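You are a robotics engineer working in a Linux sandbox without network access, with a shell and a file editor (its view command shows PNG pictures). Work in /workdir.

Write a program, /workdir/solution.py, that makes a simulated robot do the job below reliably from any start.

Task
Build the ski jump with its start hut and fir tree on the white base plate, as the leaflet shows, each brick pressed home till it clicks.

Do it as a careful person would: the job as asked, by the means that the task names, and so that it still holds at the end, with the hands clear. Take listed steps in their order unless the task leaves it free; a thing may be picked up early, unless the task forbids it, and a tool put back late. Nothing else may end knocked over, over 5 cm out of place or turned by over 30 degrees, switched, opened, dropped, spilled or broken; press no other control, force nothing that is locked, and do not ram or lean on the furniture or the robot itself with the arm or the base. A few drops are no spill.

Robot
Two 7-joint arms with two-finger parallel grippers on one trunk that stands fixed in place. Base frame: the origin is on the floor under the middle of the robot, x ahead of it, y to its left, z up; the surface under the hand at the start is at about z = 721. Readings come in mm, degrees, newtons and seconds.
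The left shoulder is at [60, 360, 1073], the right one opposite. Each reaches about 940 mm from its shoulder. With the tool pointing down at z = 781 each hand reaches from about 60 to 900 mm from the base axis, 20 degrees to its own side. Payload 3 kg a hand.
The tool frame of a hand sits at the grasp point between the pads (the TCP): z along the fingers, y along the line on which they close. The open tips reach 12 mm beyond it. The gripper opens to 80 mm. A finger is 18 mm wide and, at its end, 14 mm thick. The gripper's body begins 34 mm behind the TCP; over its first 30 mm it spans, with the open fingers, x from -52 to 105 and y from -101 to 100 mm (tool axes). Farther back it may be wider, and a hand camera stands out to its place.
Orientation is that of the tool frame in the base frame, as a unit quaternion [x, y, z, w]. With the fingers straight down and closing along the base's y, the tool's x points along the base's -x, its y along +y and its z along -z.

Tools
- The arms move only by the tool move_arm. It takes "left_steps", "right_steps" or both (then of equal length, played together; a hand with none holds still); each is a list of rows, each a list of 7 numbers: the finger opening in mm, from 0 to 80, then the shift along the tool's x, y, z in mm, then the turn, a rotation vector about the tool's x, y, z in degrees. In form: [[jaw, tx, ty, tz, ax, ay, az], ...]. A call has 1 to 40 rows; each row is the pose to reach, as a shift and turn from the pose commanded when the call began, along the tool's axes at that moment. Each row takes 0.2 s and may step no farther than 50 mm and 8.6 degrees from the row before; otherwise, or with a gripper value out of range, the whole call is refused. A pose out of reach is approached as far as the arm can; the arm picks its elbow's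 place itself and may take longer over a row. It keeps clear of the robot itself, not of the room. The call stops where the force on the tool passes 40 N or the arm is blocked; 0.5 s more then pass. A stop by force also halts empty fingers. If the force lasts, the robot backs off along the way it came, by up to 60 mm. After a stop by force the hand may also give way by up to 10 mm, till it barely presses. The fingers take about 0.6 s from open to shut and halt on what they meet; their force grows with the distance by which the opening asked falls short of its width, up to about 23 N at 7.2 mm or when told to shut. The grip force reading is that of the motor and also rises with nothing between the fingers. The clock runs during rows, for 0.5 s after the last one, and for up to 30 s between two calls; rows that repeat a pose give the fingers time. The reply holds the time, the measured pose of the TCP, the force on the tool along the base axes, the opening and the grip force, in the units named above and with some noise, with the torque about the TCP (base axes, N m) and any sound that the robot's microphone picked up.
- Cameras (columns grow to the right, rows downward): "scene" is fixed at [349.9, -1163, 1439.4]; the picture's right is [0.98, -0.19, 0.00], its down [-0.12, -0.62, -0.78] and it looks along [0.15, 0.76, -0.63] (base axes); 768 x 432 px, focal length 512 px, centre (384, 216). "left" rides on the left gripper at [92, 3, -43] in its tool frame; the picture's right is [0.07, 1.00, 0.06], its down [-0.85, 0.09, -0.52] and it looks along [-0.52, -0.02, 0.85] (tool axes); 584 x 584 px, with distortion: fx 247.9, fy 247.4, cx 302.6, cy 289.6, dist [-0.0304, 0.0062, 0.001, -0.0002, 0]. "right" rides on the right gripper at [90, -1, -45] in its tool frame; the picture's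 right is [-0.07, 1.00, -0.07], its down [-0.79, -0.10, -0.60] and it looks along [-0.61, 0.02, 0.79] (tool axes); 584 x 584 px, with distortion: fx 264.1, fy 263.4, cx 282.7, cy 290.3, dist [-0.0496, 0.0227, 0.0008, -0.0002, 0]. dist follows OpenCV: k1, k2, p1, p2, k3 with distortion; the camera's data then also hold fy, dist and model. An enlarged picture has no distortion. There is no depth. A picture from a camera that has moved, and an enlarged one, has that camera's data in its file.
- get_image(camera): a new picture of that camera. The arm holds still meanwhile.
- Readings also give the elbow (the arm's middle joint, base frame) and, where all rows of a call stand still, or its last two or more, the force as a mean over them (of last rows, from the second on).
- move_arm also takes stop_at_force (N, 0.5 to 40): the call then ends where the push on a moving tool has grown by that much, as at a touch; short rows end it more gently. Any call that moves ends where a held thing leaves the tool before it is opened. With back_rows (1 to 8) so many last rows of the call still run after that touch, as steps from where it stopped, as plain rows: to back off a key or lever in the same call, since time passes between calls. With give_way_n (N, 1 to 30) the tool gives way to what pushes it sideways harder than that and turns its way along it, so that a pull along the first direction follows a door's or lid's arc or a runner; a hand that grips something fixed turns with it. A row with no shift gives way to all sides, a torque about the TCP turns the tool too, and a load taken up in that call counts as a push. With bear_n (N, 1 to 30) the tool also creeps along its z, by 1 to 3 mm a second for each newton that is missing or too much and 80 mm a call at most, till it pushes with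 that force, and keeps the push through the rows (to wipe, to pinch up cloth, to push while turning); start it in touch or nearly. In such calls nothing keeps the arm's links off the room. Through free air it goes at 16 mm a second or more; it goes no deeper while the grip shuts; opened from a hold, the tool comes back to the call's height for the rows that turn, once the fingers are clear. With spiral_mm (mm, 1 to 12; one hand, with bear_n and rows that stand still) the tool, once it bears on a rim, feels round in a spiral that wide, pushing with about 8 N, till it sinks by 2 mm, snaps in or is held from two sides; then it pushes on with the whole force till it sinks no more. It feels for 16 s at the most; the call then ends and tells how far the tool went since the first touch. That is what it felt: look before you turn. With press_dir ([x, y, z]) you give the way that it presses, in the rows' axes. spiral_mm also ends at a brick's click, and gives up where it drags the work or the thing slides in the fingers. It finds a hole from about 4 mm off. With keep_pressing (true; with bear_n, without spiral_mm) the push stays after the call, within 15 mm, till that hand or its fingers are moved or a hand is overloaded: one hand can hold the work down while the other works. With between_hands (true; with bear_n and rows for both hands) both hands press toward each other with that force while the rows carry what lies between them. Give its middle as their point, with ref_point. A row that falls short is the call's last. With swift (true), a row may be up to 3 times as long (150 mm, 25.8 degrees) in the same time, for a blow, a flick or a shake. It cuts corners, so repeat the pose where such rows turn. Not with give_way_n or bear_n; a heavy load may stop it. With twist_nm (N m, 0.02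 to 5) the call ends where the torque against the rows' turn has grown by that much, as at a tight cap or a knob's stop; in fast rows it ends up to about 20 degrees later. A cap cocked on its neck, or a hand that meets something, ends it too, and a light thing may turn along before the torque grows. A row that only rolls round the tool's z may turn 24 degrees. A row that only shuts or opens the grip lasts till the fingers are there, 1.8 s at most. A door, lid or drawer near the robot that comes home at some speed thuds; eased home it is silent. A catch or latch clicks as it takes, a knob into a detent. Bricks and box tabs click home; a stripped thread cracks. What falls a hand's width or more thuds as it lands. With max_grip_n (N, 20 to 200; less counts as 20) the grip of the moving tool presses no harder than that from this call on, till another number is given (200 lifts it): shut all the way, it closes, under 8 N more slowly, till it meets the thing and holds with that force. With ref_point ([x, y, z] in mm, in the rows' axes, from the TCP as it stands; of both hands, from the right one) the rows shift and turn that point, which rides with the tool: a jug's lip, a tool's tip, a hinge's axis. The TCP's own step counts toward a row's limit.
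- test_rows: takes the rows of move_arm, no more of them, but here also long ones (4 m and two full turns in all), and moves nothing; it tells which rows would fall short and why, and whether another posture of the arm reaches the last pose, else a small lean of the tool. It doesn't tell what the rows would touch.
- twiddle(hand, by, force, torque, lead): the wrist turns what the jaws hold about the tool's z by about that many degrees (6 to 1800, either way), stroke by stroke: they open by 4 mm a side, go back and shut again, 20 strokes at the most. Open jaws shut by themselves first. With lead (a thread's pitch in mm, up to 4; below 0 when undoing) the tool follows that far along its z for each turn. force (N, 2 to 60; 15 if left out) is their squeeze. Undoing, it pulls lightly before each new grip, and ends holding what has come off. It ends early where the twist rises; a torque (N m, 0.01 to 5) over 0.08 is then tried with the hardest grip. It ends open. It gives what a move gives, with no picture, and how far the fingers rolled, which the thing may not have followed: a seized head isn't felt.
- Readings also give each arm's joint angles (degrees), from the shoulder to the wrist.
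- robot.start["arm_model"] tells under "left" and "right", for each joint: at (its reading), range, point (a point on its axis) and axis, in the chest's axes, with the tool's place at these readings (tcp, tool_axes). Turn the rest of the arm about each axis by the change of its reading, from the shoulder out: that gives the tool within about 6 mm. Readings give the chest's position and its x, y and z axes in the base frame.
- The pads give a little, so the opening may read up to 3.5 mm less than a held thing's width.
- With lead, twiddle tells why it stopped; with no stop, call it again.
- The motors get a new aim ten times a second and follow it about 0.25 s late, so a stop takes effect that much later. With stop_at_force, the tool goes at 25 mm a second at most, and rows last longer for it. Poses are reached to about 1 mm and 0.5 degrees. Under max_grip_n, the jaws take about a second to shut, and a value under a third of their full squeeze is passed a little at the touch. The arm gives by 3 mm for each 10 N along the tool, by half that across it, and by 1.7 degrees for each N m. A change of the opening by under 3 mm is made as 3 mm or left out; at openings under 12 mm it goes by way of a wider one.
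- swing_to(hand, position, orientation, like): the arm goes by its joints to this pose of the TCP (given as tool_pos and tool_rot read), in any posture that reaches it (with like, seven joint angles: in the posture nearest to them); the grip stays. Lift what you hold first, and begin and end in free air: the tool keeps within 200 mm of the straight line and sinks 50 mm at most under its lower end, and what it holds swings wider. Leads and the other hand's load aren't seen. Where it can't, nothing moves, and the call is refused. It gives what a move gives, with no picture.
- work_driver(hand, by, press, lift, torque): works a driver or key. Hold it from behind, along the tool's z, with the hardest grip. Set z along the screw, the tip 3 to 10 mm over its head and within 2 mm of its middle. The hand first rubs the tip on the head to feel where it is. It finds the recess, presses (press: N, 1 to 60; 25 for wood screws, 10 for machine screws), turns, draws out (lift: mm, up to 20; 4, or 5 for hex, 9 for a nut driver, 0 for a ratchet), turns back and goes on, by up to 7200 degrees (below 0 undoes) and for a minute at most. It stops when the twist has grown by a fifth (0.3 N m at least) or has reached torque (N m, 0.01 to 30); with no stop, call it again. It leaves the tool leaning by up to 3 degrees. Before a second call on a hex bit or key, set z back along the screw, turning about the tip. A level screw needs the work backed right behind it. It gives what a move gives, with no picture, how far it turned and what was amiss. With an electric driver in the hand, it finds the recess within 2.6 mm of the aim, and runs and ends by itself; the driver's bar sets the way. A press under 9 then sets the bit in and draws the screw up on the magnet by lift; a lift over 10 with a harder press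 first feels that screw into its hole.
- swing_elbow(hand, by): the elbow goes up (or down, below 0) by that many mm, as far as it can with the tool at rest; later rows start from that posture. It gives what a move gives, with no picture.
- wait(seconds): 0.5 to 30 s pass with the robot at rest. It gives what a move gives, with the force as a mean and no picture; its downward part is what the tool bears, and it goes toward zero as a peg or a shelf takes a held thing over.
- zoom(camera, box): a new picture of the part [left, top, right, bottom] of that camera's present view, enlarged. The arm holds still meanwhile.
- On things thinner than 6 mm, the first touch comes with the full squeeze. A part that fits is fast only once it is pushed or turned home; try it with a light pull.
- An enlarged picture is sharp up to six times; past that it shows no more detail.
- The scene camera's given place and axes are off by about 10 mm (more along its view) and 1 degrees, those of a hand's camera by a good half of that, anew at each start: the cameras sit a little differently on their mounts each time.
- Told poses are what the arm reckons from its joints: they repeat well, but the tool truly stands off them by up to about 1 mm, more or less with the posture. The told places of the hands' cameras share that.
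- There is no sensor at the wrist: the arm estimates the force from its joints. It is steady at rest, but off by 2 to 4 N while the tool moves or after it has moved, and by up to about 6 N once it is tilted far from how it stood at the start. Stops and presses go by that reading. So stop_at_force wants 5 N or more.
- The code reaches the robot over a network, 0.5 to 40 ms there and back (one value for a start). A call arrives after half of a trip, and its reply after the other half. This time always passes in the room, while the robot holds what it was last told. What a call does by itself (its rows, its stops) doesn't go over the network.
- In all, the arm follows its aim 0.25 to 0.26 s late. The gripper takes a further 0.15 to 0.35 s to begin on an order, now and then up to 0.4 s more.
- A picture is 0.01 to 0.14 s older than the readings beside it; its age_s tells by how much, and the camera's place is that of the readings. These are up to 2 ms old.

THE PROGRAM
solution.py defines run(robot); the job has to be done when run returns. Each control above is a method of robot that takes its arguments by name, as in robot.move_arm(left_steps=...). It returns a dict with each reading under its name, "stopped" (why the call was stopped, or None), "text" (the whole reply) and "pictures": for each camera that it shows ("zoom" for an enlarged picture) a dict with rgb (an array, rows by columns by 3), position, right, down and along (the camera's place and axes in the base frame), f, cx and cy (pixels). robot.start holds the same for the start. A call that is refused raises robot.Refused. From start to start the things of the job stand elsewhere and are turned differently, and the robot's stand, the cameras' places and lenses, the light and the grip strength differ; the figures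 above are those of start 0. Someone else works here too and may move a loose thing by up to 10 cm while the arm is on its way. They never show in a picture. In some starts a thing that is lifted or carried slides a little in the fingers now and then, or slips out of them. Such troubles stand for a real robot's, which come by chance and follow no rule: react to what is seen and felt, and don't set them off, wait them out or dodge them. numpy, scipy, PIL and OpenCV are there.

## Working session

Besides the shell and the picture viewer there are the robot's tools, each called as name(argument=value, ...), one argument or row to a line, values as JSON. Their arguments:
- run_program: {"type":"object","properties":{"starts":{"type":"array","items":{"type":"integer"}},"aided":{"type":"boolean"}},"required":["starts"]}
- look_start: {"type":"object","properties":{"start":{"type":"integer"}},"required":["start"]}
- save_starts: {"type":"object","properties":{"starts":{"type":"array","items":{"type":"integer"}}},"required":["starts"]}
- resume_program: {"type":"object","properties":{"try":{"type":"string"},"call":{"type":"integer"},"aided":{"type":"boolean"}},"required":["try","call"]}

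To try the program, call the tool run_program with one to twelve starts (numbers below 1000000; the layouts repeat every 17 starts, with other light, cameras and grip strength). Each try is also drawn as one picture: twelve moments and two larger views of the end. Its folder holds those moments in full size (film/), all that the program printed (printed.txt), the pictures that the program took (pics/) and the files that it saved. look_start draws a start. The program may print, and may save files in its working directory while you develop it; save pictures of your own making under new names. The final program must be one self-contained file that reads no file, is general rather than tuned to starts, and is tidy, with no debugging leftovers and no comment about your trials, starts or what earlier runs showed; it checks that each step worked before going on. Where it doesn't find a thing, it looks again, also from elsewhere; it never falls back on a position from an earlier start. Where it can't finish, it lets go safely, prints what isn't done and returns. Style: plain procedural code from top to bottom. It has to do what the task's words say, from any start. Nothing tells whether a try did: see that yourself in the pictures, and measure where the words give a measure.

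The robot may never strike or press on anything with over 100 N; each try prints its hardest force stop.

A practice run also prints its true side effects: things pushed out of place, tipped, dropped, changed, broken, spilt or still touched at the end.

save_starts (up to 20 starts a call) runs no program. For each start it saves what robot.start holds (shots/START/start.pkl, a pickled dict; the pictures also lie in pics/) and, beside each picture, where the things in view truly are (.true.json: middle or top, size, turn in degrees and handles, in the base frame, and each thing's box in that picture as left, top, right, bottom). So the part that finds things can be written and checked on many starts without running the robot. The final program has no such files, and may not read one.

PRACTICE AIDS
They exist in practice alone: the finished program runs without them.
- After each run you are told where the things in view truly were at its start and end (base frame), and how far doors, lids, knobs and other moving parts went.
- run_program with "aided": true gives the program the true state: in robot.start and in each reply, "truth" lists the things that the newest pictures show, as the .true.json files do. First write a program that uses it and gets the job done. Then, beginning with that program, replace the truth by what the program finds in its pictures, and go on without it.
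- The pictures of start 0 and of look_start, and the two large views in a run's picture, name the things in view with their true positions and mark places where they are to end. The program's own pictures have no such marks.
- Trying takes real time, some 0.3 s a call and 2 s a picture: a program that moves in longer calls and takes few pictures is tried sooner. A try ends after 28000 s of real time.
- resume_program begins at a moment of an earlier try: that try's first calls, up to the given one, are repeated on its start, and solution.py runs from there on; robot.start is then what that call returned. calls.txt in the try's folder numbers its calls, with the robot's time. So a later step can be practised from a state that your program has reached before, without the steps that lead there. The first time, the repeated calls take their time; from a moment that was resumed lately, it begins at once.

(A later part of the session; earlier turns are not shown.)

```bash
cd /workdir && cat src/p3.py && cat src/p6.py
```

```text
# ---------------------------------------------------------------- the hand and its way

def hand_pose(position, side, tilt=0):
    """Fingers down, the camera toward the heading `side`; a tilt above 0 raises the camera."""
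    return level(*position, side) @ motion([0, 0, 0, 180, 0, 0]) @ motion([0, 0, 0, 0, tilt, 0])


def side_of(T):
    return heading(T[:, 1]) + 90


def easy_side(place):
    """The camera's heading at which the wrist's last joint is in the middle of its range."""
    return heading(place - SHOULDER) + 225


def twist_of(T):
    return wrap(side_of(T) - easy_side(T[:3, 3]))


def wrist_of(T):
    """Where the forearm ends when the hand is at T: beside the tool's axis, toward the shoulder."""
    axis, left = T[:3, 2], unit(np.cross(T[:3, 3] - SHOULDER, T[:3, 2]))
    return pose(T[:3, 3], np.c_[np.cross(left, axis), left, axis]) @ level(88, 0, -207)


def strain_of(T):
    """0 for an easy pose of the hand, up to 1 at the end of the arm's reach or twist."""
    return max(0, (norm(wrist_of(T)[:3, 3] - SHOULDER) - 685) / 30, (abs(twist_of(T)) - 125) / 35)


def measured(reply, hand="right"):
    return pose(reply[hand + "_tool_pos"], Rotation.from_quat(reply[hand + "_tool_rot"]).as_matrix())


def miss_of(job, T):
    """How far the hand is off the pose T, along and about the base axes."""
    return np.r_[job["tool"][:3, 3] - T[:3, 3], vec(job["tool"] @ inv(T))[3:]]


def hand_shape(jaw, margin=2):
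    """What the hand hides from its own camera."""
    outline = [[0, jaw / 2 + y + margin * np.sign(y - 1), z + margin]
               for y, z in ((0, TIP), (14, TIP), (28, -25), (28, -36), (0, -36))]
    fingers = [prism(np.array(outline) * [1, way, 1], X, -9 - margin, 9 + margin, 50)[1] for way in (1, -1)]
    return dict(solids=[*fingers, box([-26, -104, -100], [26, 104, -31])])


def lattice(xs, ys, zs):
    return np.array(np.meshgrid(xs, ys, zs)).reshape(3, -1).T


def hand_points(job, jaw, held=None):
    """Points all over the hand, its camera, the wrist and a held piece, in the tool's frame."""
    finger = lattice(np.linspace(-9, 9, 5), np.linspace(0, 14, 4), np.linspace(-34, TIP, 8))
    finger[:, 1] = jaw / 2 + finger[:, 1] * np.interp(finger[:, 2], [-25, TIP], [26 / 14, 1])
    body = lattice(np.linspace(-24, 24, 5), np.linspace(-102, 102, 19), [-34])
    camera = apply(job["mount"], lattice([-15, 0, 15], [-15, 0, 15], [-35, -20, -5]))
    back = lattice([-53, -38], [-30, -10, 10, 30], [-48, -66, -85])
    wrist = [radius * circle(24) - Z * height for radius, height in ((50, 95), (95, 125), (95, 200))]
    points = [finger, finger * [1, -1, 1], body, body * [1.5, 1, 2.5], camera, back, *wrist]
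    return np.vstack(points + ([shell(held, 0)] if held else []))


def clearance(points, T, parts, margin):
    """The least height of the hand's points, at the pose T, over the widened parts."""
    points = apply(T, points)
    return (points[:, 2] - skyline(points, parts, margin)).min()


def forearm_clear(T, parts):
    """Whether the end of the forearm, which hangs low behind a tilted hand, stays over the parts."""
    drum = np.vstack([55 * circle(12)[:, [0, 2, 1]] + along * Y for along in np.linspace(-55, 130, 8)])
    return clearance(drum, wrist_of(T), parts, 15) > 10


def model_parts(job):
    return [(shape, job["plate"] @ at) for shape, at in job["model"]]


def fixtures(job):
    return job["easel"] + model_parts(job)


def obstacles(job, spare=None):
    return fixtures(job) + parts_of(piece for piece in job["loose"] if piece is not spare)


def rows_for(start, poses, jaw, stride, turn=7.5):
    rows, last = [], start
    for T in poses:
        change = np.r_[T[:3, 3] - last[:3, 3], vec(T @ inv(last))[3:]]
        n = int(max(norm(change[:3]) / stride, norm(change[3:]) / turn) * 0.999) + 1
        rows += [[float(jaw), *vec(inv(start) @ nudged(last, change * (k + 1) / n)).tolist()] for k in range(n)]
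        last = T
    return rows


def listen(job, reply):
    heard = reply.get("heard") or ""
    if heard: print("   heard", heard, "in zoom" * ("zoom" in reply.get("pictures", {})))  #D
    job["clicked"] |= "click" in heard
    job["pops"] += heard.count("pop")


def take_note(job, reply):
    """Keeps the readings, the sounds, and the place where a held piece was lost."""
    before = job["tool"]
    job.update(reply=reply, tool=measured(reply), force=np.array(reply["right_wrist_force"]))
    listen(job, reply)
    slipped = "left the tool" in (reply["stopped"] or "")
    if job["held"] and (slipped or reply["right_opening"] < job["held"]["width"] - 10):
        job["trail"].append((job["held"]["kind"], (job["tool"] if slipped else before)[:3, 3]))
        print("   LOST", reply["clock"], job["trail"][-1], slipped, reply["right_opening"])  #D
        job["held"] = None


def move(job, poses, jaw=None, stride=40, hold=0, **options):
    """Moves the right hand straight through the poses; False if it was stopped or lost what it held."""
    job["jaw"] = job["jaw"] if jaw is None else min(jaw, 80)
    rows, held = rows_for(job["aim"], poses, job["jaw"], stride), job["held"]
    path = [job["aim"] @ motion(row[1:]) for row in rows + rows[-1:] * hold]
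    for leg in (path[k:k + 40] for k in range(0, len(path), 40)):
        take_note(job, job["robot"].move_arm(right_steps=rows_for(job["aim"], leg, job["jaw"], 49, 8.5), **options))
        if job["reply"]["stopped"]:
            print("   STOP", job["reply"]["clock"], job["reply"]["stopped"], job["tool"][:3, 3], job["force"])  #D
            line = [job["aim"] @ motion(row[1:]) for row in rows_for(job["aim"], leg, 0, 0.3, 0.1)]
            nearest = min(line, key=lambda T: norm(miss_of(job, T)))
            job["aim"] = nearest if "row's line" in job["reply"]["text"] else job["tool"]
            return False
        job["aim"] = leg[-1]
    return job["held"] is held


def route(job, goal, jaw):
    """Poses that lead up, over everything on the table, and down to the goal, within the wrist's range."""
    ends = job["aim"], goal
    sides = [easy_side(T[:3, 3]) + twist_of(T) for T in ends]
    leans = [vec(inv(hand_pose(T[:3, 3], side)) @ T) for T, side in zip(ends, sides)]
    shift = goal[:3, 3] - ends[0][:3, 3]
    n = int(max(norm(shift) / 39, np.hypot(sides[1] - sides[0], norm(leans[1] - leans[0])) / 7.3)) + 1
    path = [hand_pose(ends[0][:3, 3] + t * shift, sides[0] + t * (sides[1] - sides[0]))
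            @ motion(leans[0] + t * (leans[1] - leans[0])) for t in np.linspace(0, 1, n + 1)]
    points = np.vstack([hand_points(job, jaw, job["held"]), hand_points(job, job["reply"]["right_opening"])])
    tall = fixtures(job) + parts_of(piece for piece in job["loose"] if piece["fallen"])
    air = SLIDE if job["held"] else 10
    floors = [T[2, 3] + max(air - clearance(points, T, tall, 10), job["table"] + 52 - apply(T, points)[:, 2].min())
              for T in path]
    floors = ndimage.maximum_filter(floors, 5)
    floors = np.minimum(np.maximum.accumulate(floors), np.maximum.accumulate(floors[::-1])[::-1])
    return [raised(T, max(0, floor - T[2, 3])) for T, floor in zip(path, floors)] + [goal]


def can_reach(job, goal):
    path = route(job, goal, 40)
    rows = rows_for(job["aim"], path[:-2:2] + path[-2:], job["jaw"], 400, 60)
    return "right hand would fall short" not in job["robot"].test_rows(right_steps=rows)


def travel(job, goal, jaw=None):
    """Takes the hand to the goal through free air; False if it didn't get there."""
    path = route(job, goal, job["reply"]["right_opening"] if jaw is None else jaw)
    if path[0][2, 3] > job["tool"][2, 3] + 5 and not move(job, path[:1], stride=25):
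        return False
    moved = move(job, path[1:], jaw, hold=2)
    print("     at", job["tool"][:3, 3].round(), "off", miss_of(job, goal).round(1), "tw", round(twist_of(goal)), np.round(job["reply"]["right_joint angles"]))  #D
    if norm(miss_of(job, goal)) > 3:
        job["aim"] = job["tool"]
    return moved and norm(miss_of(job, goal)) < 8


def right_elbow(job, limit):
    """Brings the elbow back up, high over the table, if it has wandered to the side. Tells whether it did."""
    if abs(job["reply"]["right_joint angles"][2]) < limit:
        return False
    high = hand_pose(SHOULDER + [600, 0, 20], 225)
    travel(job, high)
    try:
        reply = job["robot"].swing_to(hand="right", position=high[:3, 3].tolist(), like=[0, 15, 0, 100, 0, 65, -45],
                                      orientation=Rotation.from_matrix(high[:3, :3]).as_quat().tolist())
    except job["robot"].Refused:
        print("   swing refused")  #D
        return False
    take_note(job, reply)
    job["aim"] = job["tool"]
    print("   swung", reply["right_joint angles"])  #D
    return True


def face(job, target, side, tilt=0, across=0, far=215):
    """Takes the camera to where it looks down at the target from the heading `side`."""
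    T = hand_pose([0, 0, 0], side, tilt)
    T[:3, 3] = target - apply(T @ job["mount"] @ job["fix"], [across, -0.21 * far, far])
    rise = 20 - clearance(hand_points(job, 80, job["held"]), T, obstacles(job), 20)
    travel(job, raised(T, max(0, rise)), None if job["held"] else 80)


def look(job, points=None, margin=2):
    """An undistorted picture from the hand, enlarged on the points."""
    size = job["lens"]["rgb"].shape[0]
    middle, half = np.full(2, size / 2), size / 2
    if points is not None:
        uv = np.clip(pixels(dict(job["lens"], cam=job["tool"] @ job["mount"] @ job["fix"]), points), 0, size)
        half = np.clip(0.52 * np.ptp(uv, axis=0).max(), size / 12, size / 2)
        middle = np.clip((uv.min(0) + uv.max(0)) / 2, half, size - half)
    frame = np.clip(np.r_[middle - half, middle + half], 0, size).round().tolist()
    reply = job["robot"].zoom(camera="right", box=frame)
    listen(job, reply)
    view = make_view(reply["pictures"]["zoom"])
    view["truth"] = reply.get("truth")  #D
    view["tool"] = view["told"] @ inv(job["mount"])
    view["screens"] = [(hand_shape(job["reply"]["right_opening"] + 2, margin), view["tool"])]
    view["cam"] = view["told"] @ job["fix"]
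    return view


# ---------------------------------------------------------------- setting a piece in

def plate_outline(job):
    return apply(job["plate"], lattice([-100, 0, 100], [-68, 0, 68], [10]))


def engage(job, target):
    """Dabs the held piece onto its studs till it sinks onto them instead of resting on their tops."""
    held = job["held"]
    aim = T = target @ inv(held["T"])
    for _ in range(3):
        aim = nudged(aim, -0.5 * miss_of(job, T) * [1, 1, 0, 1, 1, 1])
        move(job, [raised(aim, height) for height in (5.5, 5.5, 4.5, 3.5, 2.2, 0.8)])
        print("    dab", miss_of(job, T), job["force"], "aim", aim[:2, 3] - T[:2, 3])  #D
        if job["held"] and miss_of(job, T)[2] < 3.6:
            return True
        if not job["held"] or not find_in_hand(job):
            return False
        if apart(target, T @ held["T"]) > 1.3:
            off = miss_of(job, target @ inv(held["T"]))
            return norm(off[:2]) < 1.5 and off[2] < 3.6
    return False


def press(job, T, rest, most):
    """Pushes down toward T, free of side load, till all has clicked or the force is that much over the rest."""
    most = min(most, 35 - rest[2])
    while (job["due"] or miss_of(job, T)[2] > 2) and not job["reply"]["stopped"]:
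        load = job["force"] - rest
        if load[2] > most - 1 or job["aim"][2, 3] < T[2, 3] - 13:
            break
        move(job, [level(*load[:2] / 8, -min(1.8, (most + 1 - load[2]) / 3)) @ job["aim"]])
        print("    press", round(job["aim"][2, 3] - T[2, 3], 1), miss_of(job, T), job["force"] - rest)  #D


def set_in(job, step):
    """Brings the held piece over its studs and presses it on. Tells whether it was left there."""
    shape, held, seat = SHAPES[step[1]], job["held"], seat_of(step)
    studs, gripped = round(np.prod(shape["size"][:2]) / PITCH ** 2), held["T"]
    around = apply(seat, circle(4) * (shape["size"] / 2 + 3))
    beside = skyline(around, job["model"], 0) > seat[2, 3] + STUD_H + 1
    away = -2 * beside @ circle(4)
    for offset in [0 * X, 0 * X, 0 * X, *(0.7 * circle(4))]:
        hover = raised(job["plate"] @ seat @ inv(held["T"]), 28)
        near = norm(miss_of(job, hover)[:2]) < 5
        if not (move(job, [hover], stride=12, hold=2) if near else travel(job, hover)):
            return False
        view = look(job, np.vstack([plate_outline(job), apply(job["plate"], around)]))
        plate = locate_model(job, view, [(shape, view["tool"] @ held["T"])])
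        if plate is None:
            if find_model(job) and job["held"]:
                continue
            return False
        if not find_in_hand(job):
            return False
        target = plate @ level(*offset) @ seat
        T = target @ inv(held["T"])
        slack = clearance(hand_points(job, job["reply"]["right_opening"] + 2), T, model_parts(job), 0)
        print("   slack", round(slack, 1), "side", round(wrap(side_of(inv(plate) @ T))), "twist", round(twist_of(T)), job["reply"]["right_joint angles"])  #D
        if slack < -2.2 or T[2, 2] > -0.96 or apart(gripped, held["T"]) > 12:
            return False
        way = [target @ level(*shift) @ inv(held["T"]) for shift in (away + 26 * Z, away + 7 * Z, 5.8 * Z)]
        arrived = move(job, way, stride=5, hold=2, stop_at_force=9)
        print("    steer", miss_of(job, T), job["force"])  #D
        rest = job["force"]
        if arrived and engage(job, target):
            T, aim = target @ inv(held["T"]), job["aim"]
            job["due"] = 1 if miss_of(job, T)[2] > 2 else job["due"]
            # A wide piece is only started here, and pressed home in its middle afterwards.
            press(job, T, rest, min(4 + 5 * studs, job["reply"]["right_grasp_force"] + 1) if held["width"] < 60 else 7)
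            if miss_of(job, T)[2] < 3.6:
                let_go(job, aim, max(0, 1 - slack - miss_of(job, T)[2]))
                return True
        if not job["held"] or not move(job, [job["tool"], raised(job["tool"], 3)]):
            return False
    return False


def press_home(job, step):
    """Presses on a piece's top with the shut fingers. Tells whether it is felt to be all the way down."""
    shape, seat = SHAPES[step[1]], job["plate"] @ seat_of(step)
    points, choices = hand_points(job, 0), []
    middle = shape["studs"].mean(0) if len(shape["studs"]) else shape["size"] * Z
    for side in (0, 90, 180, 270):
        for shift in (0, 3, -3):
            T = seat @ level(*middle, side) @ hand_pose([shift, 0, TIP], 0)
            if strain_of(T) < 1 and clearance(points, T, obstacles(job), 1) > 0.5:
                choices.append((abs(shift) + abs(twist_of(T) - twist_of(job["tool"])) / 90, T))
    if not choices:
        return False
    T = min(choices, key=lambda choice: choice[0])[1]
    if not travel(job, raised(T, 25), 0):
        return False
    move(job, [raised(T, 5)], stride=5, hold=1, stop_at_force=8)
    press(job, T, job["force"], 14 if step[1] == "window" else 34)
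    home = -2 < miss_of(job, T)[2] < (0.8 if job["due"] else 2)
    move(job, [raised(job["aim"], miss_of(job, job["aim"])[2] + 25)], stride=10)
    move(job, [job["aim"]], 60, hold=1)
    return home


def seated(job, step):
    """How far the worst corner of a piece stands off its seat; None if it isn't seen there."""
    shape, seat = SHAPES[step[1]], seat_of(step)
    corners = lattice([-0.5, 0.5], [-0.5, 0.5], [0, 1]) * shape["size"]
    view = look(job, np.vstack([plate_outline(job), apply(job["plate"] @ seat, 1.3 * corners)]))
    plate = locate_model(job, view, [(shape, job["plate"] @ seat)])
    if plate is None:
        return None
    T, score, _ = best_of(fit([view], alone(step[1]), plate @ raised(seat, rise), ANY, (1.5, 1, 0.6, 0.5), model_parts(job))
                          for rise in (0.3, 3))
    print("   seated", vec(inv(plate @ seat) @ T), round(score, 2))  #D
    return abs(apply(inv(plate @ seat) @ T, corners) - corners).max() if score > 0.4 else None


def make_fast(job, step):
    """Checks that the piece sits in its place, and presses on it till it is home."""
    pressed = False
    for twist in (70, -70, 0, 110, -110):
        off = seated(job, step)
        if off is None or off > 6:
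            find_model(job)
            place = apply(job["plate"], seat_of(step)[:3, 3])
            face(job, place, easy_side(place) + twist)
        elif pressed or (off < 2.5 and not job["due"]):
            return True
        else:
            pressed = press_home(job, step)
            if job["due"] and step[1] == "window":
                # The windows stand on the deck's overhang, and can lever it off its studs.
                press_home(job, next(other for other in STEPS if other[0] == "yellow"))
    job["trail"].append((step[1], apply(job["plate"], seat_of(step)[:3, 3])))
    return not job["due"]


def build_step(job, step):
    """Finds the step's piece and builds it in, starting over where something goes wrong."""
    job["due"] = 1
    for _ in range(24):
        if job["held"]:
            put_down(job)
            continue
        if missing(job, [step[1]]):
            find_model(job)
            search(job, [step[1]], 16)
        if not matches(job, *step[:2]):
            return False
        right_elbow(job)
        if fetch(job, step) and set_in(job, step) and make_fast(job, step):
            job["model"].append((SHAPES[step[1]], seat_of(step)))
            return True
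    return False


def build(job):
    left = measured(job["reply"], "left")
    park = [raised(left, max(0, SHOULDER[2] - left[2, 3])), hand_pose([400, -SHOULDER[1], SHOULDER[2]], 180)]
    job["robot"].move_arm(left_steps=rows_for(left, park, 80, 45))

    if not any(find_plate(job) and find_leaflet(job) and calibrate(job) and find_leaflet(job) for _ in range(3)):
        print("The base plate or the leaflet wasn't found.")
        return
    search(job, KINDS, 24)
    print("missing", missing(job, KINDS), len(job["loose"]), job["reply"]["clock"])  #D
    learn_hues(job)
    seen = [piece["T"][:3, 3] for piece in job["loose"]] + [*plate_outline(job), job["easel"][0][1][:3, 3]]
    job["ground"] = cv2.convexHull(np.float32(seen)[:, :2].copy())

    for step in STEPS:
        print("STEP", step, job["reply"]["clock"]); dump(job)  #D
        if not build_step(job, step):
            return


def run(robot):
    start = robot.start
    job = dict(robot=robot, reply=start, tool=measured(start), aim=measured(start), jaw=80, held=None, due=0,
               lens=start["pictures"]["right"], fix=np.eye(4), table=ROUGH_TABLE, model=[], easel=[], loose=[], trail=[])
    job["mount"] = inv(job["tool"]) @ told_camera(job["lens"])
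    job["hues"] = {step[:2]: HUES.get(step[0]) for step in STEPS}
    try:
        build(job)
    except robot.Refused as refusal:
        print("A call was refused:", refusal)

    if job["held"]:
        put_down(job)
    if job["held"]:
        move(job, [raised(job["tool"], job["table"] - job["tool"][2, 3])], stride=5, stop_at_force=6)
        let_go(job, job["aim"])
    move(job, [raised(job["tool"], max(0, job["table"] + 300 - job["tool"][2, 3]))], hold=2)
    if len(job["model"]) > len(STEPS):
        print("The ski jump, the start hut and the fir tree are built.")
    else:
        print("Not built in:", ", ".join(" ".join(part) for part in parts_left(job)))
```

```bash
cd /workdir && cat src/p4.py
```

```text
# ---------------------------------------------------------------- finding things

CARD_UP = np.array([0, 0.5, 0.866])
CARD_FOOT = 5.5 * Z
CARD = dict(edges=prism([CARD_FOOT + across * X + up * CARD_UP for across, up in
                         ((-210, 0), (210, 0), (210, 300), (-210, 300))], np.cross(X, CARD_UP), -0.1, 0, 6)[0], solids=[])
EASEL = dict(solids=[prism([[0, -12, 0], [0, 175, 0], [0, 175, 272], [0, 145, 272]], X, -220, 220, 500)[1]],
             size=np.array([440, 350, 272]))


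def paper_in(view):
    """How white each place in the picture is, from 0 to 1, with print and stud holes left out."""
    lit = cv2.morphologyEx(cv2.GaussianBlur(view["rgb"].astype(np.float32), (0, 0), 1), cv2.MORPH_CLOSE, np.ones((9, 9)))
    return np.clip((lit.min(2) / (lit.max(2) + 1) - 0.66) / 0.12, 0, 1) * np.clip((lit.min(2) - 80) / 50, 0, 1)


def plate_guesses(view, height):
    """Places where the view shows a bright patch of the plate's size, the best first."""
    grid = square(np.r_[SHOULDER[:2] + [500, 0], height], 600, 5)
    uv = pixels(view, grid)
    bright = sample(view["rgb"].min(2).astype(np.float32) * paper_in(view), uv)
    merit = (ndimage.uniform_filter(bright, 22) - ndimage.uniform_filter(bright, 50)) * framed(view, uv)
    peaks = (merit == ndimage.maximum_filter(merit, 30)) & (merit > 10)
    return grid[peaks][np.argsort(-merit[peaks])[:4]]


def find_plate(job):
    """Looks over the table from several high places till the bare plate is seen."""
    for x, y, side in ((420, -380, 195), (380, -200, 215), (450, -520, 170), (600, -350, 180)):
        travel(job, hand_pose([x, y, SHOULDER[2]], side), 80)
        for guess in plate_guesses(look(job), job["table"] + 10):
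            T = find_lattice(look(job, guess + 160 * circle(8)), guess)
            if T is not None:
                job.update(plate=level(*T[:3, 3], heading(T[:, 0])), table=T[2, 3], model=alone("base plate"))
                return True
    return False


def card_in(job, view):
    """The leaflet's pose behind the plate, as a white sheet with the table round its foot, and a score."""
    paper = cv2.GaussianBlur(paper_in(view), (0, 0), 3) - 0.5
    inner = [a * X + b * CARD_UP for a in np.linspace(-195, 195, 7) for b in np.linspace(20, 285, 5)]
    outer = [a * X - 15 * CARD_UP for a in np.linspace(-195, 195, 7)]
    outer += [a * X + b * CARD_UP for a in (-230, 230) for b in (0, 30, 80, 130)]
    weights = np.r_[np.full(len(inner), 1 / len(inner)), np.full(len(outer), -1 / len(outer))]
    grid, guesses = square(job["plate"][:3, 3], 500, 12).reshape(-1, 3), []
    for yaw in range(-180, 180, 3):
        back = level(yaw=yaw)[:3, 1]
        feet = grid[(unit(grid * [1, 1, 0]) @ back > 0.1) & ((grid - job["plate"][:3, 3]) @ back > 40)]
        if len(feet):
            uv = pixels(view, feet[:, None] + apply(level(yaw=yaw), inner + outer))
            merit = (sample(paper, uv) * framed(view, uv)) @ weights
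            guesses.append((merit.max(), level(*feet[merit.argmax()], yaw)))
    guesses = sorted(guesses, key=lambda guess: -guess[0])[:4]
    fits = [fit([view], [(CARD, np.eye(4))], T @ level(x, y), UPRIGHT, (12, 8, 5, 3, 2))[:2]
            for _, T in guesses for x in (-15, 0, 15) for y in (-8, 4)]
    return best_of(fits)


def find_leaflet(job):
    """Finds the leaflet's stand, to keep clear of it and to build the model the way round that it shows."""
    middle = job["plate"][:3, 3]
    best = None, 0
    for turn in (35, 0, 65):
        side = heading(middle - SHOULDER) + 180 + turn
        travel(job, hand_pose(np.r_[apply(level(*middle, side), 170 * X)[:2], SHOULDER[2]], side, -20), 80)
        best = best_of([best, card_in(job, look(job))])
        print("leaflet", vec(best[0]) if best[1] else None, best[1])  #D
        if best[1] > 0.5:
            break
    if best[1] < 0.2:
        return False
    job["easel"] = [(EASEL, best[0])]
    if len(job["model"]) == 1 and best[0][:, 1] @ job["plate"][:, 1] < 0:
        job["plate"] = job["plate"] @ level(yaw=180)
    return True


def calibrate(job):
    """Finds where the camera truly sits on the hand, from views of the plate that must all agree."""
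    sights, mounts = [], []
    x = np.r_[np.zeros(6), job["plate"][:3, 3], heading(job["plate"][:, 0])]

    def disagreement(x):
        errors = [vec(inv(level(*x[6:])) @ told @ motion(x[:6]) @ seen) * [1, 1, 1, 3, 3, 3] for told, seen in sights]
        return np.concatenate([*errors, 0.03 * x[:3], 0.3 * x[3:6]])

    stations = [(180, 0, 0), (270, 0, -50), (270, -20, 0), (270, 25, 0), (270, 0, 50), (350, 0, 0),
                (320, 15, 20), (230, -15, 0), (200, 20, -20)]
    for side, tilt, across in stations:
        face(job, job["plate"][:3, 3], heading(job["plate"][:, 0]) + side, tilt, across)
        view = look(job, apply(job["plate"], lattice([-115, 115], [-85, 85], [10])))
        mounts.append(vec(inv(job["tool"] @ job["mount"]) @ view["told"]))
        T = find_lattice(view, job["plate"][:3, 3] + 10 * Z)
        print("cal", None if T is None else vec(T))  #D
        if T is not None:
            T = T @ level(yaw=0 if T[:, 0] @ job["plate"][:, 0] > 0 else 180)
            sights.append((view["told"], inv(view["cam"]) @ T))
            x = least_squares(disagreement, x, loss="soft_l1", f_scale=0.5).x
            job.update(fix=motion(x[:6]), plate=level(*x[6:]), table=x[8])
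            if (abs(disagreement(x)[:-6]).reshape(-1, 6).max(1) < 1.5).sum() >= 6:
                job["mount"] = job["mount"] @ motion(np.mean(mounts, axis=0))
                print("calibrated", x, abs(disagreement(x)[:-6]).reshape(-1, 6).max(1), np.std(mounts, axis=0))  #D
                return True
    return False


def parts_left(job):
    return [step[:2] for step in STEPS[len(job["model"][1:]):]]


def is_phantom(job, view, piece):
    """Whether the view shows edges of the model that the piece would have to hide."""
    (_, share, n), (_, rest_share, rest) = (fit([view], job["model"], job["plate"], UPRIGHT, (2, 1.2, 0.8, 0.6), screens)
                                            for screens in ([], parts_of([piece])))
    return n - rest > 15 and share * n - rest_share * rest > 0.7 * share * (n - rest)


def scan(job, plain_view, centre, half):
    """Brings the list of loose pieces up to date with what the view shows near the centre."""
    fixed = job["easel"] + [(shape, raised(T, 1)) for shape, T in model_parts(job)]
    view = dict(plain_view, screens=plain_view["screens"] + fixed)
    for old in list(job["loose"]):
        if on_show(view, old, [piece for piece in job["loose"] if piece is not old]):
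            if fit([view], alone(old["kind"]), old["T"], UPRIGHT)[1] < 0.38:
                print("   gone", old["kind"], old["T"][:2, 3])  #D
                forget(job, old)
    wanted = [(job["hues"][part], part[1]) for part in parts_left(job)]
    for new in detect(view, np.r_[centre[:2], job["table"]], half + 40, wanted):
        rivals = [old for old in job["loose"] if overlap(new, old)]
        twins = [old for old in rivals if old["kind"] == new["kind"] and norm(old["T"] - new["T"], axis=0)[3] < 6]
        if twins:
            old, yaw = twins[0], heading(twins[0]["T"][:, 0])
            yaw += wrap(heading(new["T"][:, 0]) - yaw, SHAPES[new["kind"]]["period"])
            old.update(T=level(*new["T"][:3, 3], yaw), weight=max(old["weight"], new["weight"]))
            old["tints"].append(new["tint"])
        elif (all(new["weight"] > old["weight"] for old in rivals) and skyline(shell(new, -4), fixed, 0).max() < 0
              and not is_phantom(job, plain_view, new)):
            for old in rivals:
                forget(job, old)
            job["loose"].append(dict(new, tints=[new["tint"]], fallen=False))
            print("   new", new["kind"], vec(new["T"])[[0, 1, 5]].round(), round(new["score"], 2), round(np.angle(new["tint"], 1)), round(abs(new["tint"]), 2), [old["kind"] for old in rivals])  #D


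def forget(job, piece):
    job["loose"] = [other for other in job["loose"] if other is not piece]
    job["trail"].append((piece["kind"], piece["T"][:3, 3]))


def matches(job, colour, kind):
    """The loose pieces that are of this colour, when all of their kind share out the colours still needed."""
    colours = [c for c, k in parts_left(job) if k == kind]
    pieces = [piece for piece in job["loose"] if piece["kind"] == kind]
    gaps = np.array([[colour_gap(np.mean(piece["tints"]), job["hues"][c, kind]) - 0.001 * piece["weight"]
                      for piece in pieces] for c in colours])
    return [pieces[k] for i, k in zip(*linear_sum_assignment(gaps)) if colours[i] == colour and gaps[i, k] < 0.2]


def missing(job, kinds):
    left = [part for part in parts_left(job) if part[1] in kinds]
    return [part for part in sorted(set(left)) if len(matches(job, *part)) < left.count(part)]


def learn_hues(job):
    """Notes the hues that the pieces have in this light."""
    for part, hue in job["hues"].items():
        tints = [tint for piece in matches(job, *part) for tint in piece["tints"]]
        if hue is not None and not missing(job, [part[1]]):
            job["hues"][part] = np.angle(np.sum(tints), deg=True)


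def bodies(parts):
    """The parts without their studs."""
    return [(dict(shape, solids=shape["solids"][:1]), T) for shape, T in parts]


def sunk_in(piece, parts, slack):
    points = shell(piece, 0)
    return (depth_in(points + unit(middle_of(piece) - points) * min(slack, 8), bodies(parts)) > 0).mean() > slack / 30


def rests(job, piece, slack):
    """Whether the piece touches the table or other pieces, within the slack, and isn't sunk in model or leaflet."""
    points = shell(piece, 0)
    under = job["table"] - points[:, 2].min()
    touches = max(under, depth_in(points, model_parts(job) + parts_of(job["loose"])).max()) > -slack
    printed = depth_in(middle_of(piece)[None], job["easel"])[0] > 8
    return under < slack and touches and not printed and not sunk_in(piece, model_parts(job), slack)


def read_fallen(job, views, part, guess, reach):
    """The piece fitted to the views from a guess; its weight is 0 if it can't be what lies there."""
    hue, kind, model = job["hues"][part], part[1], model_parts(job)
    T = fit(views, alone(kind), guess, ANY, (reach, 0.7 * reach, 0.5 * reach), model)[0]
    T = fit(views, alone(kind), T, ANY, (1.2, 0.8), model)[0]
    score, weight = evidence(views, kind, T, model)
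    piece = dict(kind=kind, T=T, score=score, weight=weight, fallen=True)
    piece["tints"] = [min((tint_of(view, piece) for view in views), key=lambda tint: colour_gap(tint, hue))]
    if weight > 0 and colour_gap(piece["tints"][0], hue) < 0.2 and rests(job, piece, 3):
        rivals = [evidence(views, other["kind"], other["T"], model)[1] for other in rivals_of(job, piece)]
        if weight > 1.15 * max(rivals, default=0):
            return piece
    return dict(piece, weight=0)


def fallen_in(job, views, centre, part):
    """The best reading of a piece near the centre that lies on any face, leans or lies on other things."""
    hue, kind = job["hues"][part], part[1]
    shape, centre = SHAPES[kind], np.r_[centre[:2], job["table"]]
    rise = max(skyline(centre[None], model_parts(job), 60)[0] - centre[2], TALL + STUD_H)
    turns = [motion([0, 0, 0, tip, 0, 0]) @ level(z=-shape["size"][2] / 2, yaw=yaw)
             for tip in range(0, 181, 15) for yaw in range(0, shape["period"] if tip % 180 else 1, 90)]
    stances = [(kind, raised(T, -apply(T, shape["edges"][:, :3])[:, 2].min())) for T in turns]
    guesses = (guess for guess in propose(views, centre, 50, stances, 0.2, 3, rise, model_parts(job))
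               if min(colour_gap(tint_of(view, guess), hue) for view in views) < 0.25 and rests(job, guess, 10))
    found = [read_fallen(job, views, part, guess["T"], reach) for guess in islice(guesses, 14) for reach in (2, 4)]
    middle, steps = level(z=shape["size"][2] / 2), np.diag([4, 4, 3, 18, 18, 10])
    jogs = [middle @ motion(jog) @ inv(middle) for jog in (*steps, *-steps, *180 * np.eye(6)[3:])]
    for count in (3, 1):
        found += [read_fallen(job, views, part, piece["T"] @ jog, 2)
                  for piece in ranked(found)[:count] for jog in jogs if piece["weight"] > 0]
    return ranked([dict(score=0, weight=0), *found])[0]


def rivals_of(job, piece):
    return [other for other in job["loose"] if sunk_in(piece, parts_of([other]), 3) or sunk_in(other, parts_of([piece]), 3)]


def look_round(job, place, radius, far):
    """Three views of the place from different sides."""
    views = []
    for twist in (115, 0, -115) if twist_of(job["tool"]) > 0 else (-115, 0, 115):
        face(job, place, easy_side(place) + twist, -5, far=far)
        views.append(look(job, place + radius * circle(8)))
    return views


def examine(job, place, part):
    """Looks closely for a fallen piece at the place, and lists it if the views agree."""
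    place = np.r_[place[:2], max(skyline(place[None], model_parts(job), 0)[0] - 15, job["table"] + 12)]
    views = look_round(job, place, 80, 215)
    dump(job, views=views, place=place, part=part)  #D
    piece = fallen_in(job, views, place, part)
    print("   fallen", *([middle_of(piece).round(), piece["T"][:3, 2]] if piece["weight"] else [place.round(), Z * 0]), round(piece["score"], 2), round(piece["weight"]))  #D
    if piece["score"] < 0.56 or piece["weight"] < 16:
        return False
    for other in rivals_of(job, piece):
        forget(job, other)
    job["loose"].append(piece)
    return True


def find_fallen(job, centre, part):
    """Looks for a fallen piece in a wide field round the centre, then closely at the likeliest places."""
    views = look_round(job, centre, 185, 340)
    dump(job, views=views, wide=centre, part=part)  #D
    hints = ranked(fallen_in(job, views, centre + at, part) for at in lattice([-90, 0, 90], [-90, 0, 90], [0]))
    for hint in hints[:2]:  #D
        if hint["weight"]: print("   hint", middle_of(hint).round(), hint["T"][:3, 2], round(hint["score"], 2), round(hint["weight"]))  #D
    return any(examine(job, middle_of(hint), part) for hint in hints[:3] if hint["score"] > 0.5)


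def search(job, kinds, views):
    """Looks down on the table, from the likely places outward, till no piece of these kinds is missing."""
    grid = square(np.r_[job["plate"][:2, 3], job["table"]], 800, 20)
    spots = grid.reshape(-1, 3)
    unseen = 1.0 * (abs(norm(spots[:, :2] - SHOULDER[:2], axis=1) - 590) < 380) * (spots[:, 0] > 150)
    unseen[skyline(spots, job["easel"], 0) > 0] = 0
    last = [(200, place) for kind, place in job["trail"] if kind in kinds][-1:]
    for count in range(views):
        if not missing(job, kinds):
            return
        places = [job["plate"][:3, 3], *(piece["T"][:3, 3] for piece in job["loose"]), *(at for _, at in job["trail"])]
        likely = unseen * sum(odds * np.exp(-(norm((spots - place)[:, :2], axis=1) / 130) ** 2)
                              for odds, place in last + [(1, place) for place in places])
        spot = spots[ndimage.uniform_filter(likely.reshape(grid.shape[:2]), 11).argmax()]
        out = (spot - SHOULDER) * [1, 1, 0]
        stand = SHOULDER * [1, 1, 0] + unit(out) * np.clip(norm(out) - 50, 320, 740) + Z * (job["table"] + 320)
        travel(job, hand_pose(stand, easy_side(spot) - 45 + 25 * (count % 3)), 80)
        view = look(job, spot + 175 * circle(8))
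        print("search", spot)  #D
        scan(job, view, spot, 170)
        for at in spot + 90 * circle(4):
            if missing(job, kinds) and (count > 9 or len(kinds) == 1):
                scan(job, look(job, at + 110 * circle(8)), at, 100)
        for part in missing(job, kinds) if len(kinds) == 1 else ():
            if not (count == 0 and last and examine(job, last[0][1], part)):
                find_fallen(job, spot, part)
        covered = framed(view, pixels(view, spots[:, None] + 45 * circle(4) + 15 * Z)).all(1)
        unseen[covered & (abs(spots - spot).max(1) < (140 if len(kinds) == 1 else 190))] *= 0.03
        unseen[abs(spots - spot).max(1) < 110] *= 0.5


def locate_model(job, view, screens=()):
    """The pose of the plate, with what is built on it, as this view shows it; None if it isn't there."""
    guesses = [fit([view], job["model"], job["plate"], (0, 1, 2, 5), reaches, screens)[0]
               for reaches in ((2, 1.2, 0.8), (6, 4, 3, 2, 1.2, 0.8))]
    T, score, n = best_of(fit([view], job["model"], guess, ANY, (0.8, 0.5, 0.4), screens) for guess in guesses)
    one_stud_off = [fit([view], job["model"], T @ level(*shift), UPRIGHT, [0.4], screens) for shift in PITCH * circle(4)]
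    lead = n * (score - 0.25) - max(count * (share - 0.25) for _, share, count in one_stud_off)
    print("   model", vec(inv(job["plate"]) @ T), round(score, 2), round(lead), n)  #D
    if score < 0.42 or lead < -5:
        return None
    job["plate"] = level(*T[:3, 3], heading(T[:, 0]))
    return T


def find_model(job):
    """Looks for the plate from higher up, as it may have been moved; False if it isn't found."""
    last = job["plate"]
    for twist in (0, -70, 70):
        face(job, last[:3, 3] + 110 * Z, easy_side(last[:3, 3]) + twist, 10)
        view = look(job, last[:3, 3] + 210 * circle(8))
        fits = [fit([view], job["model"], guess["T"] @ level(yaw=0 if guess["T"][:, 0] @ last[:, 0] > 0 else 180), UPRIGHT)
                for guess in propose([view], last[:3, 3], 130, [("base plate", np.eye(4))], 0.05, 12)]
        T, score, _ = best_of(fits + [(last, 0, 0)])
        print("   refound", vec(inv(last) @ T), round(score, 2))  #D
        if score > 0.45:
            job["plate"] = T
            return True
    return False
```

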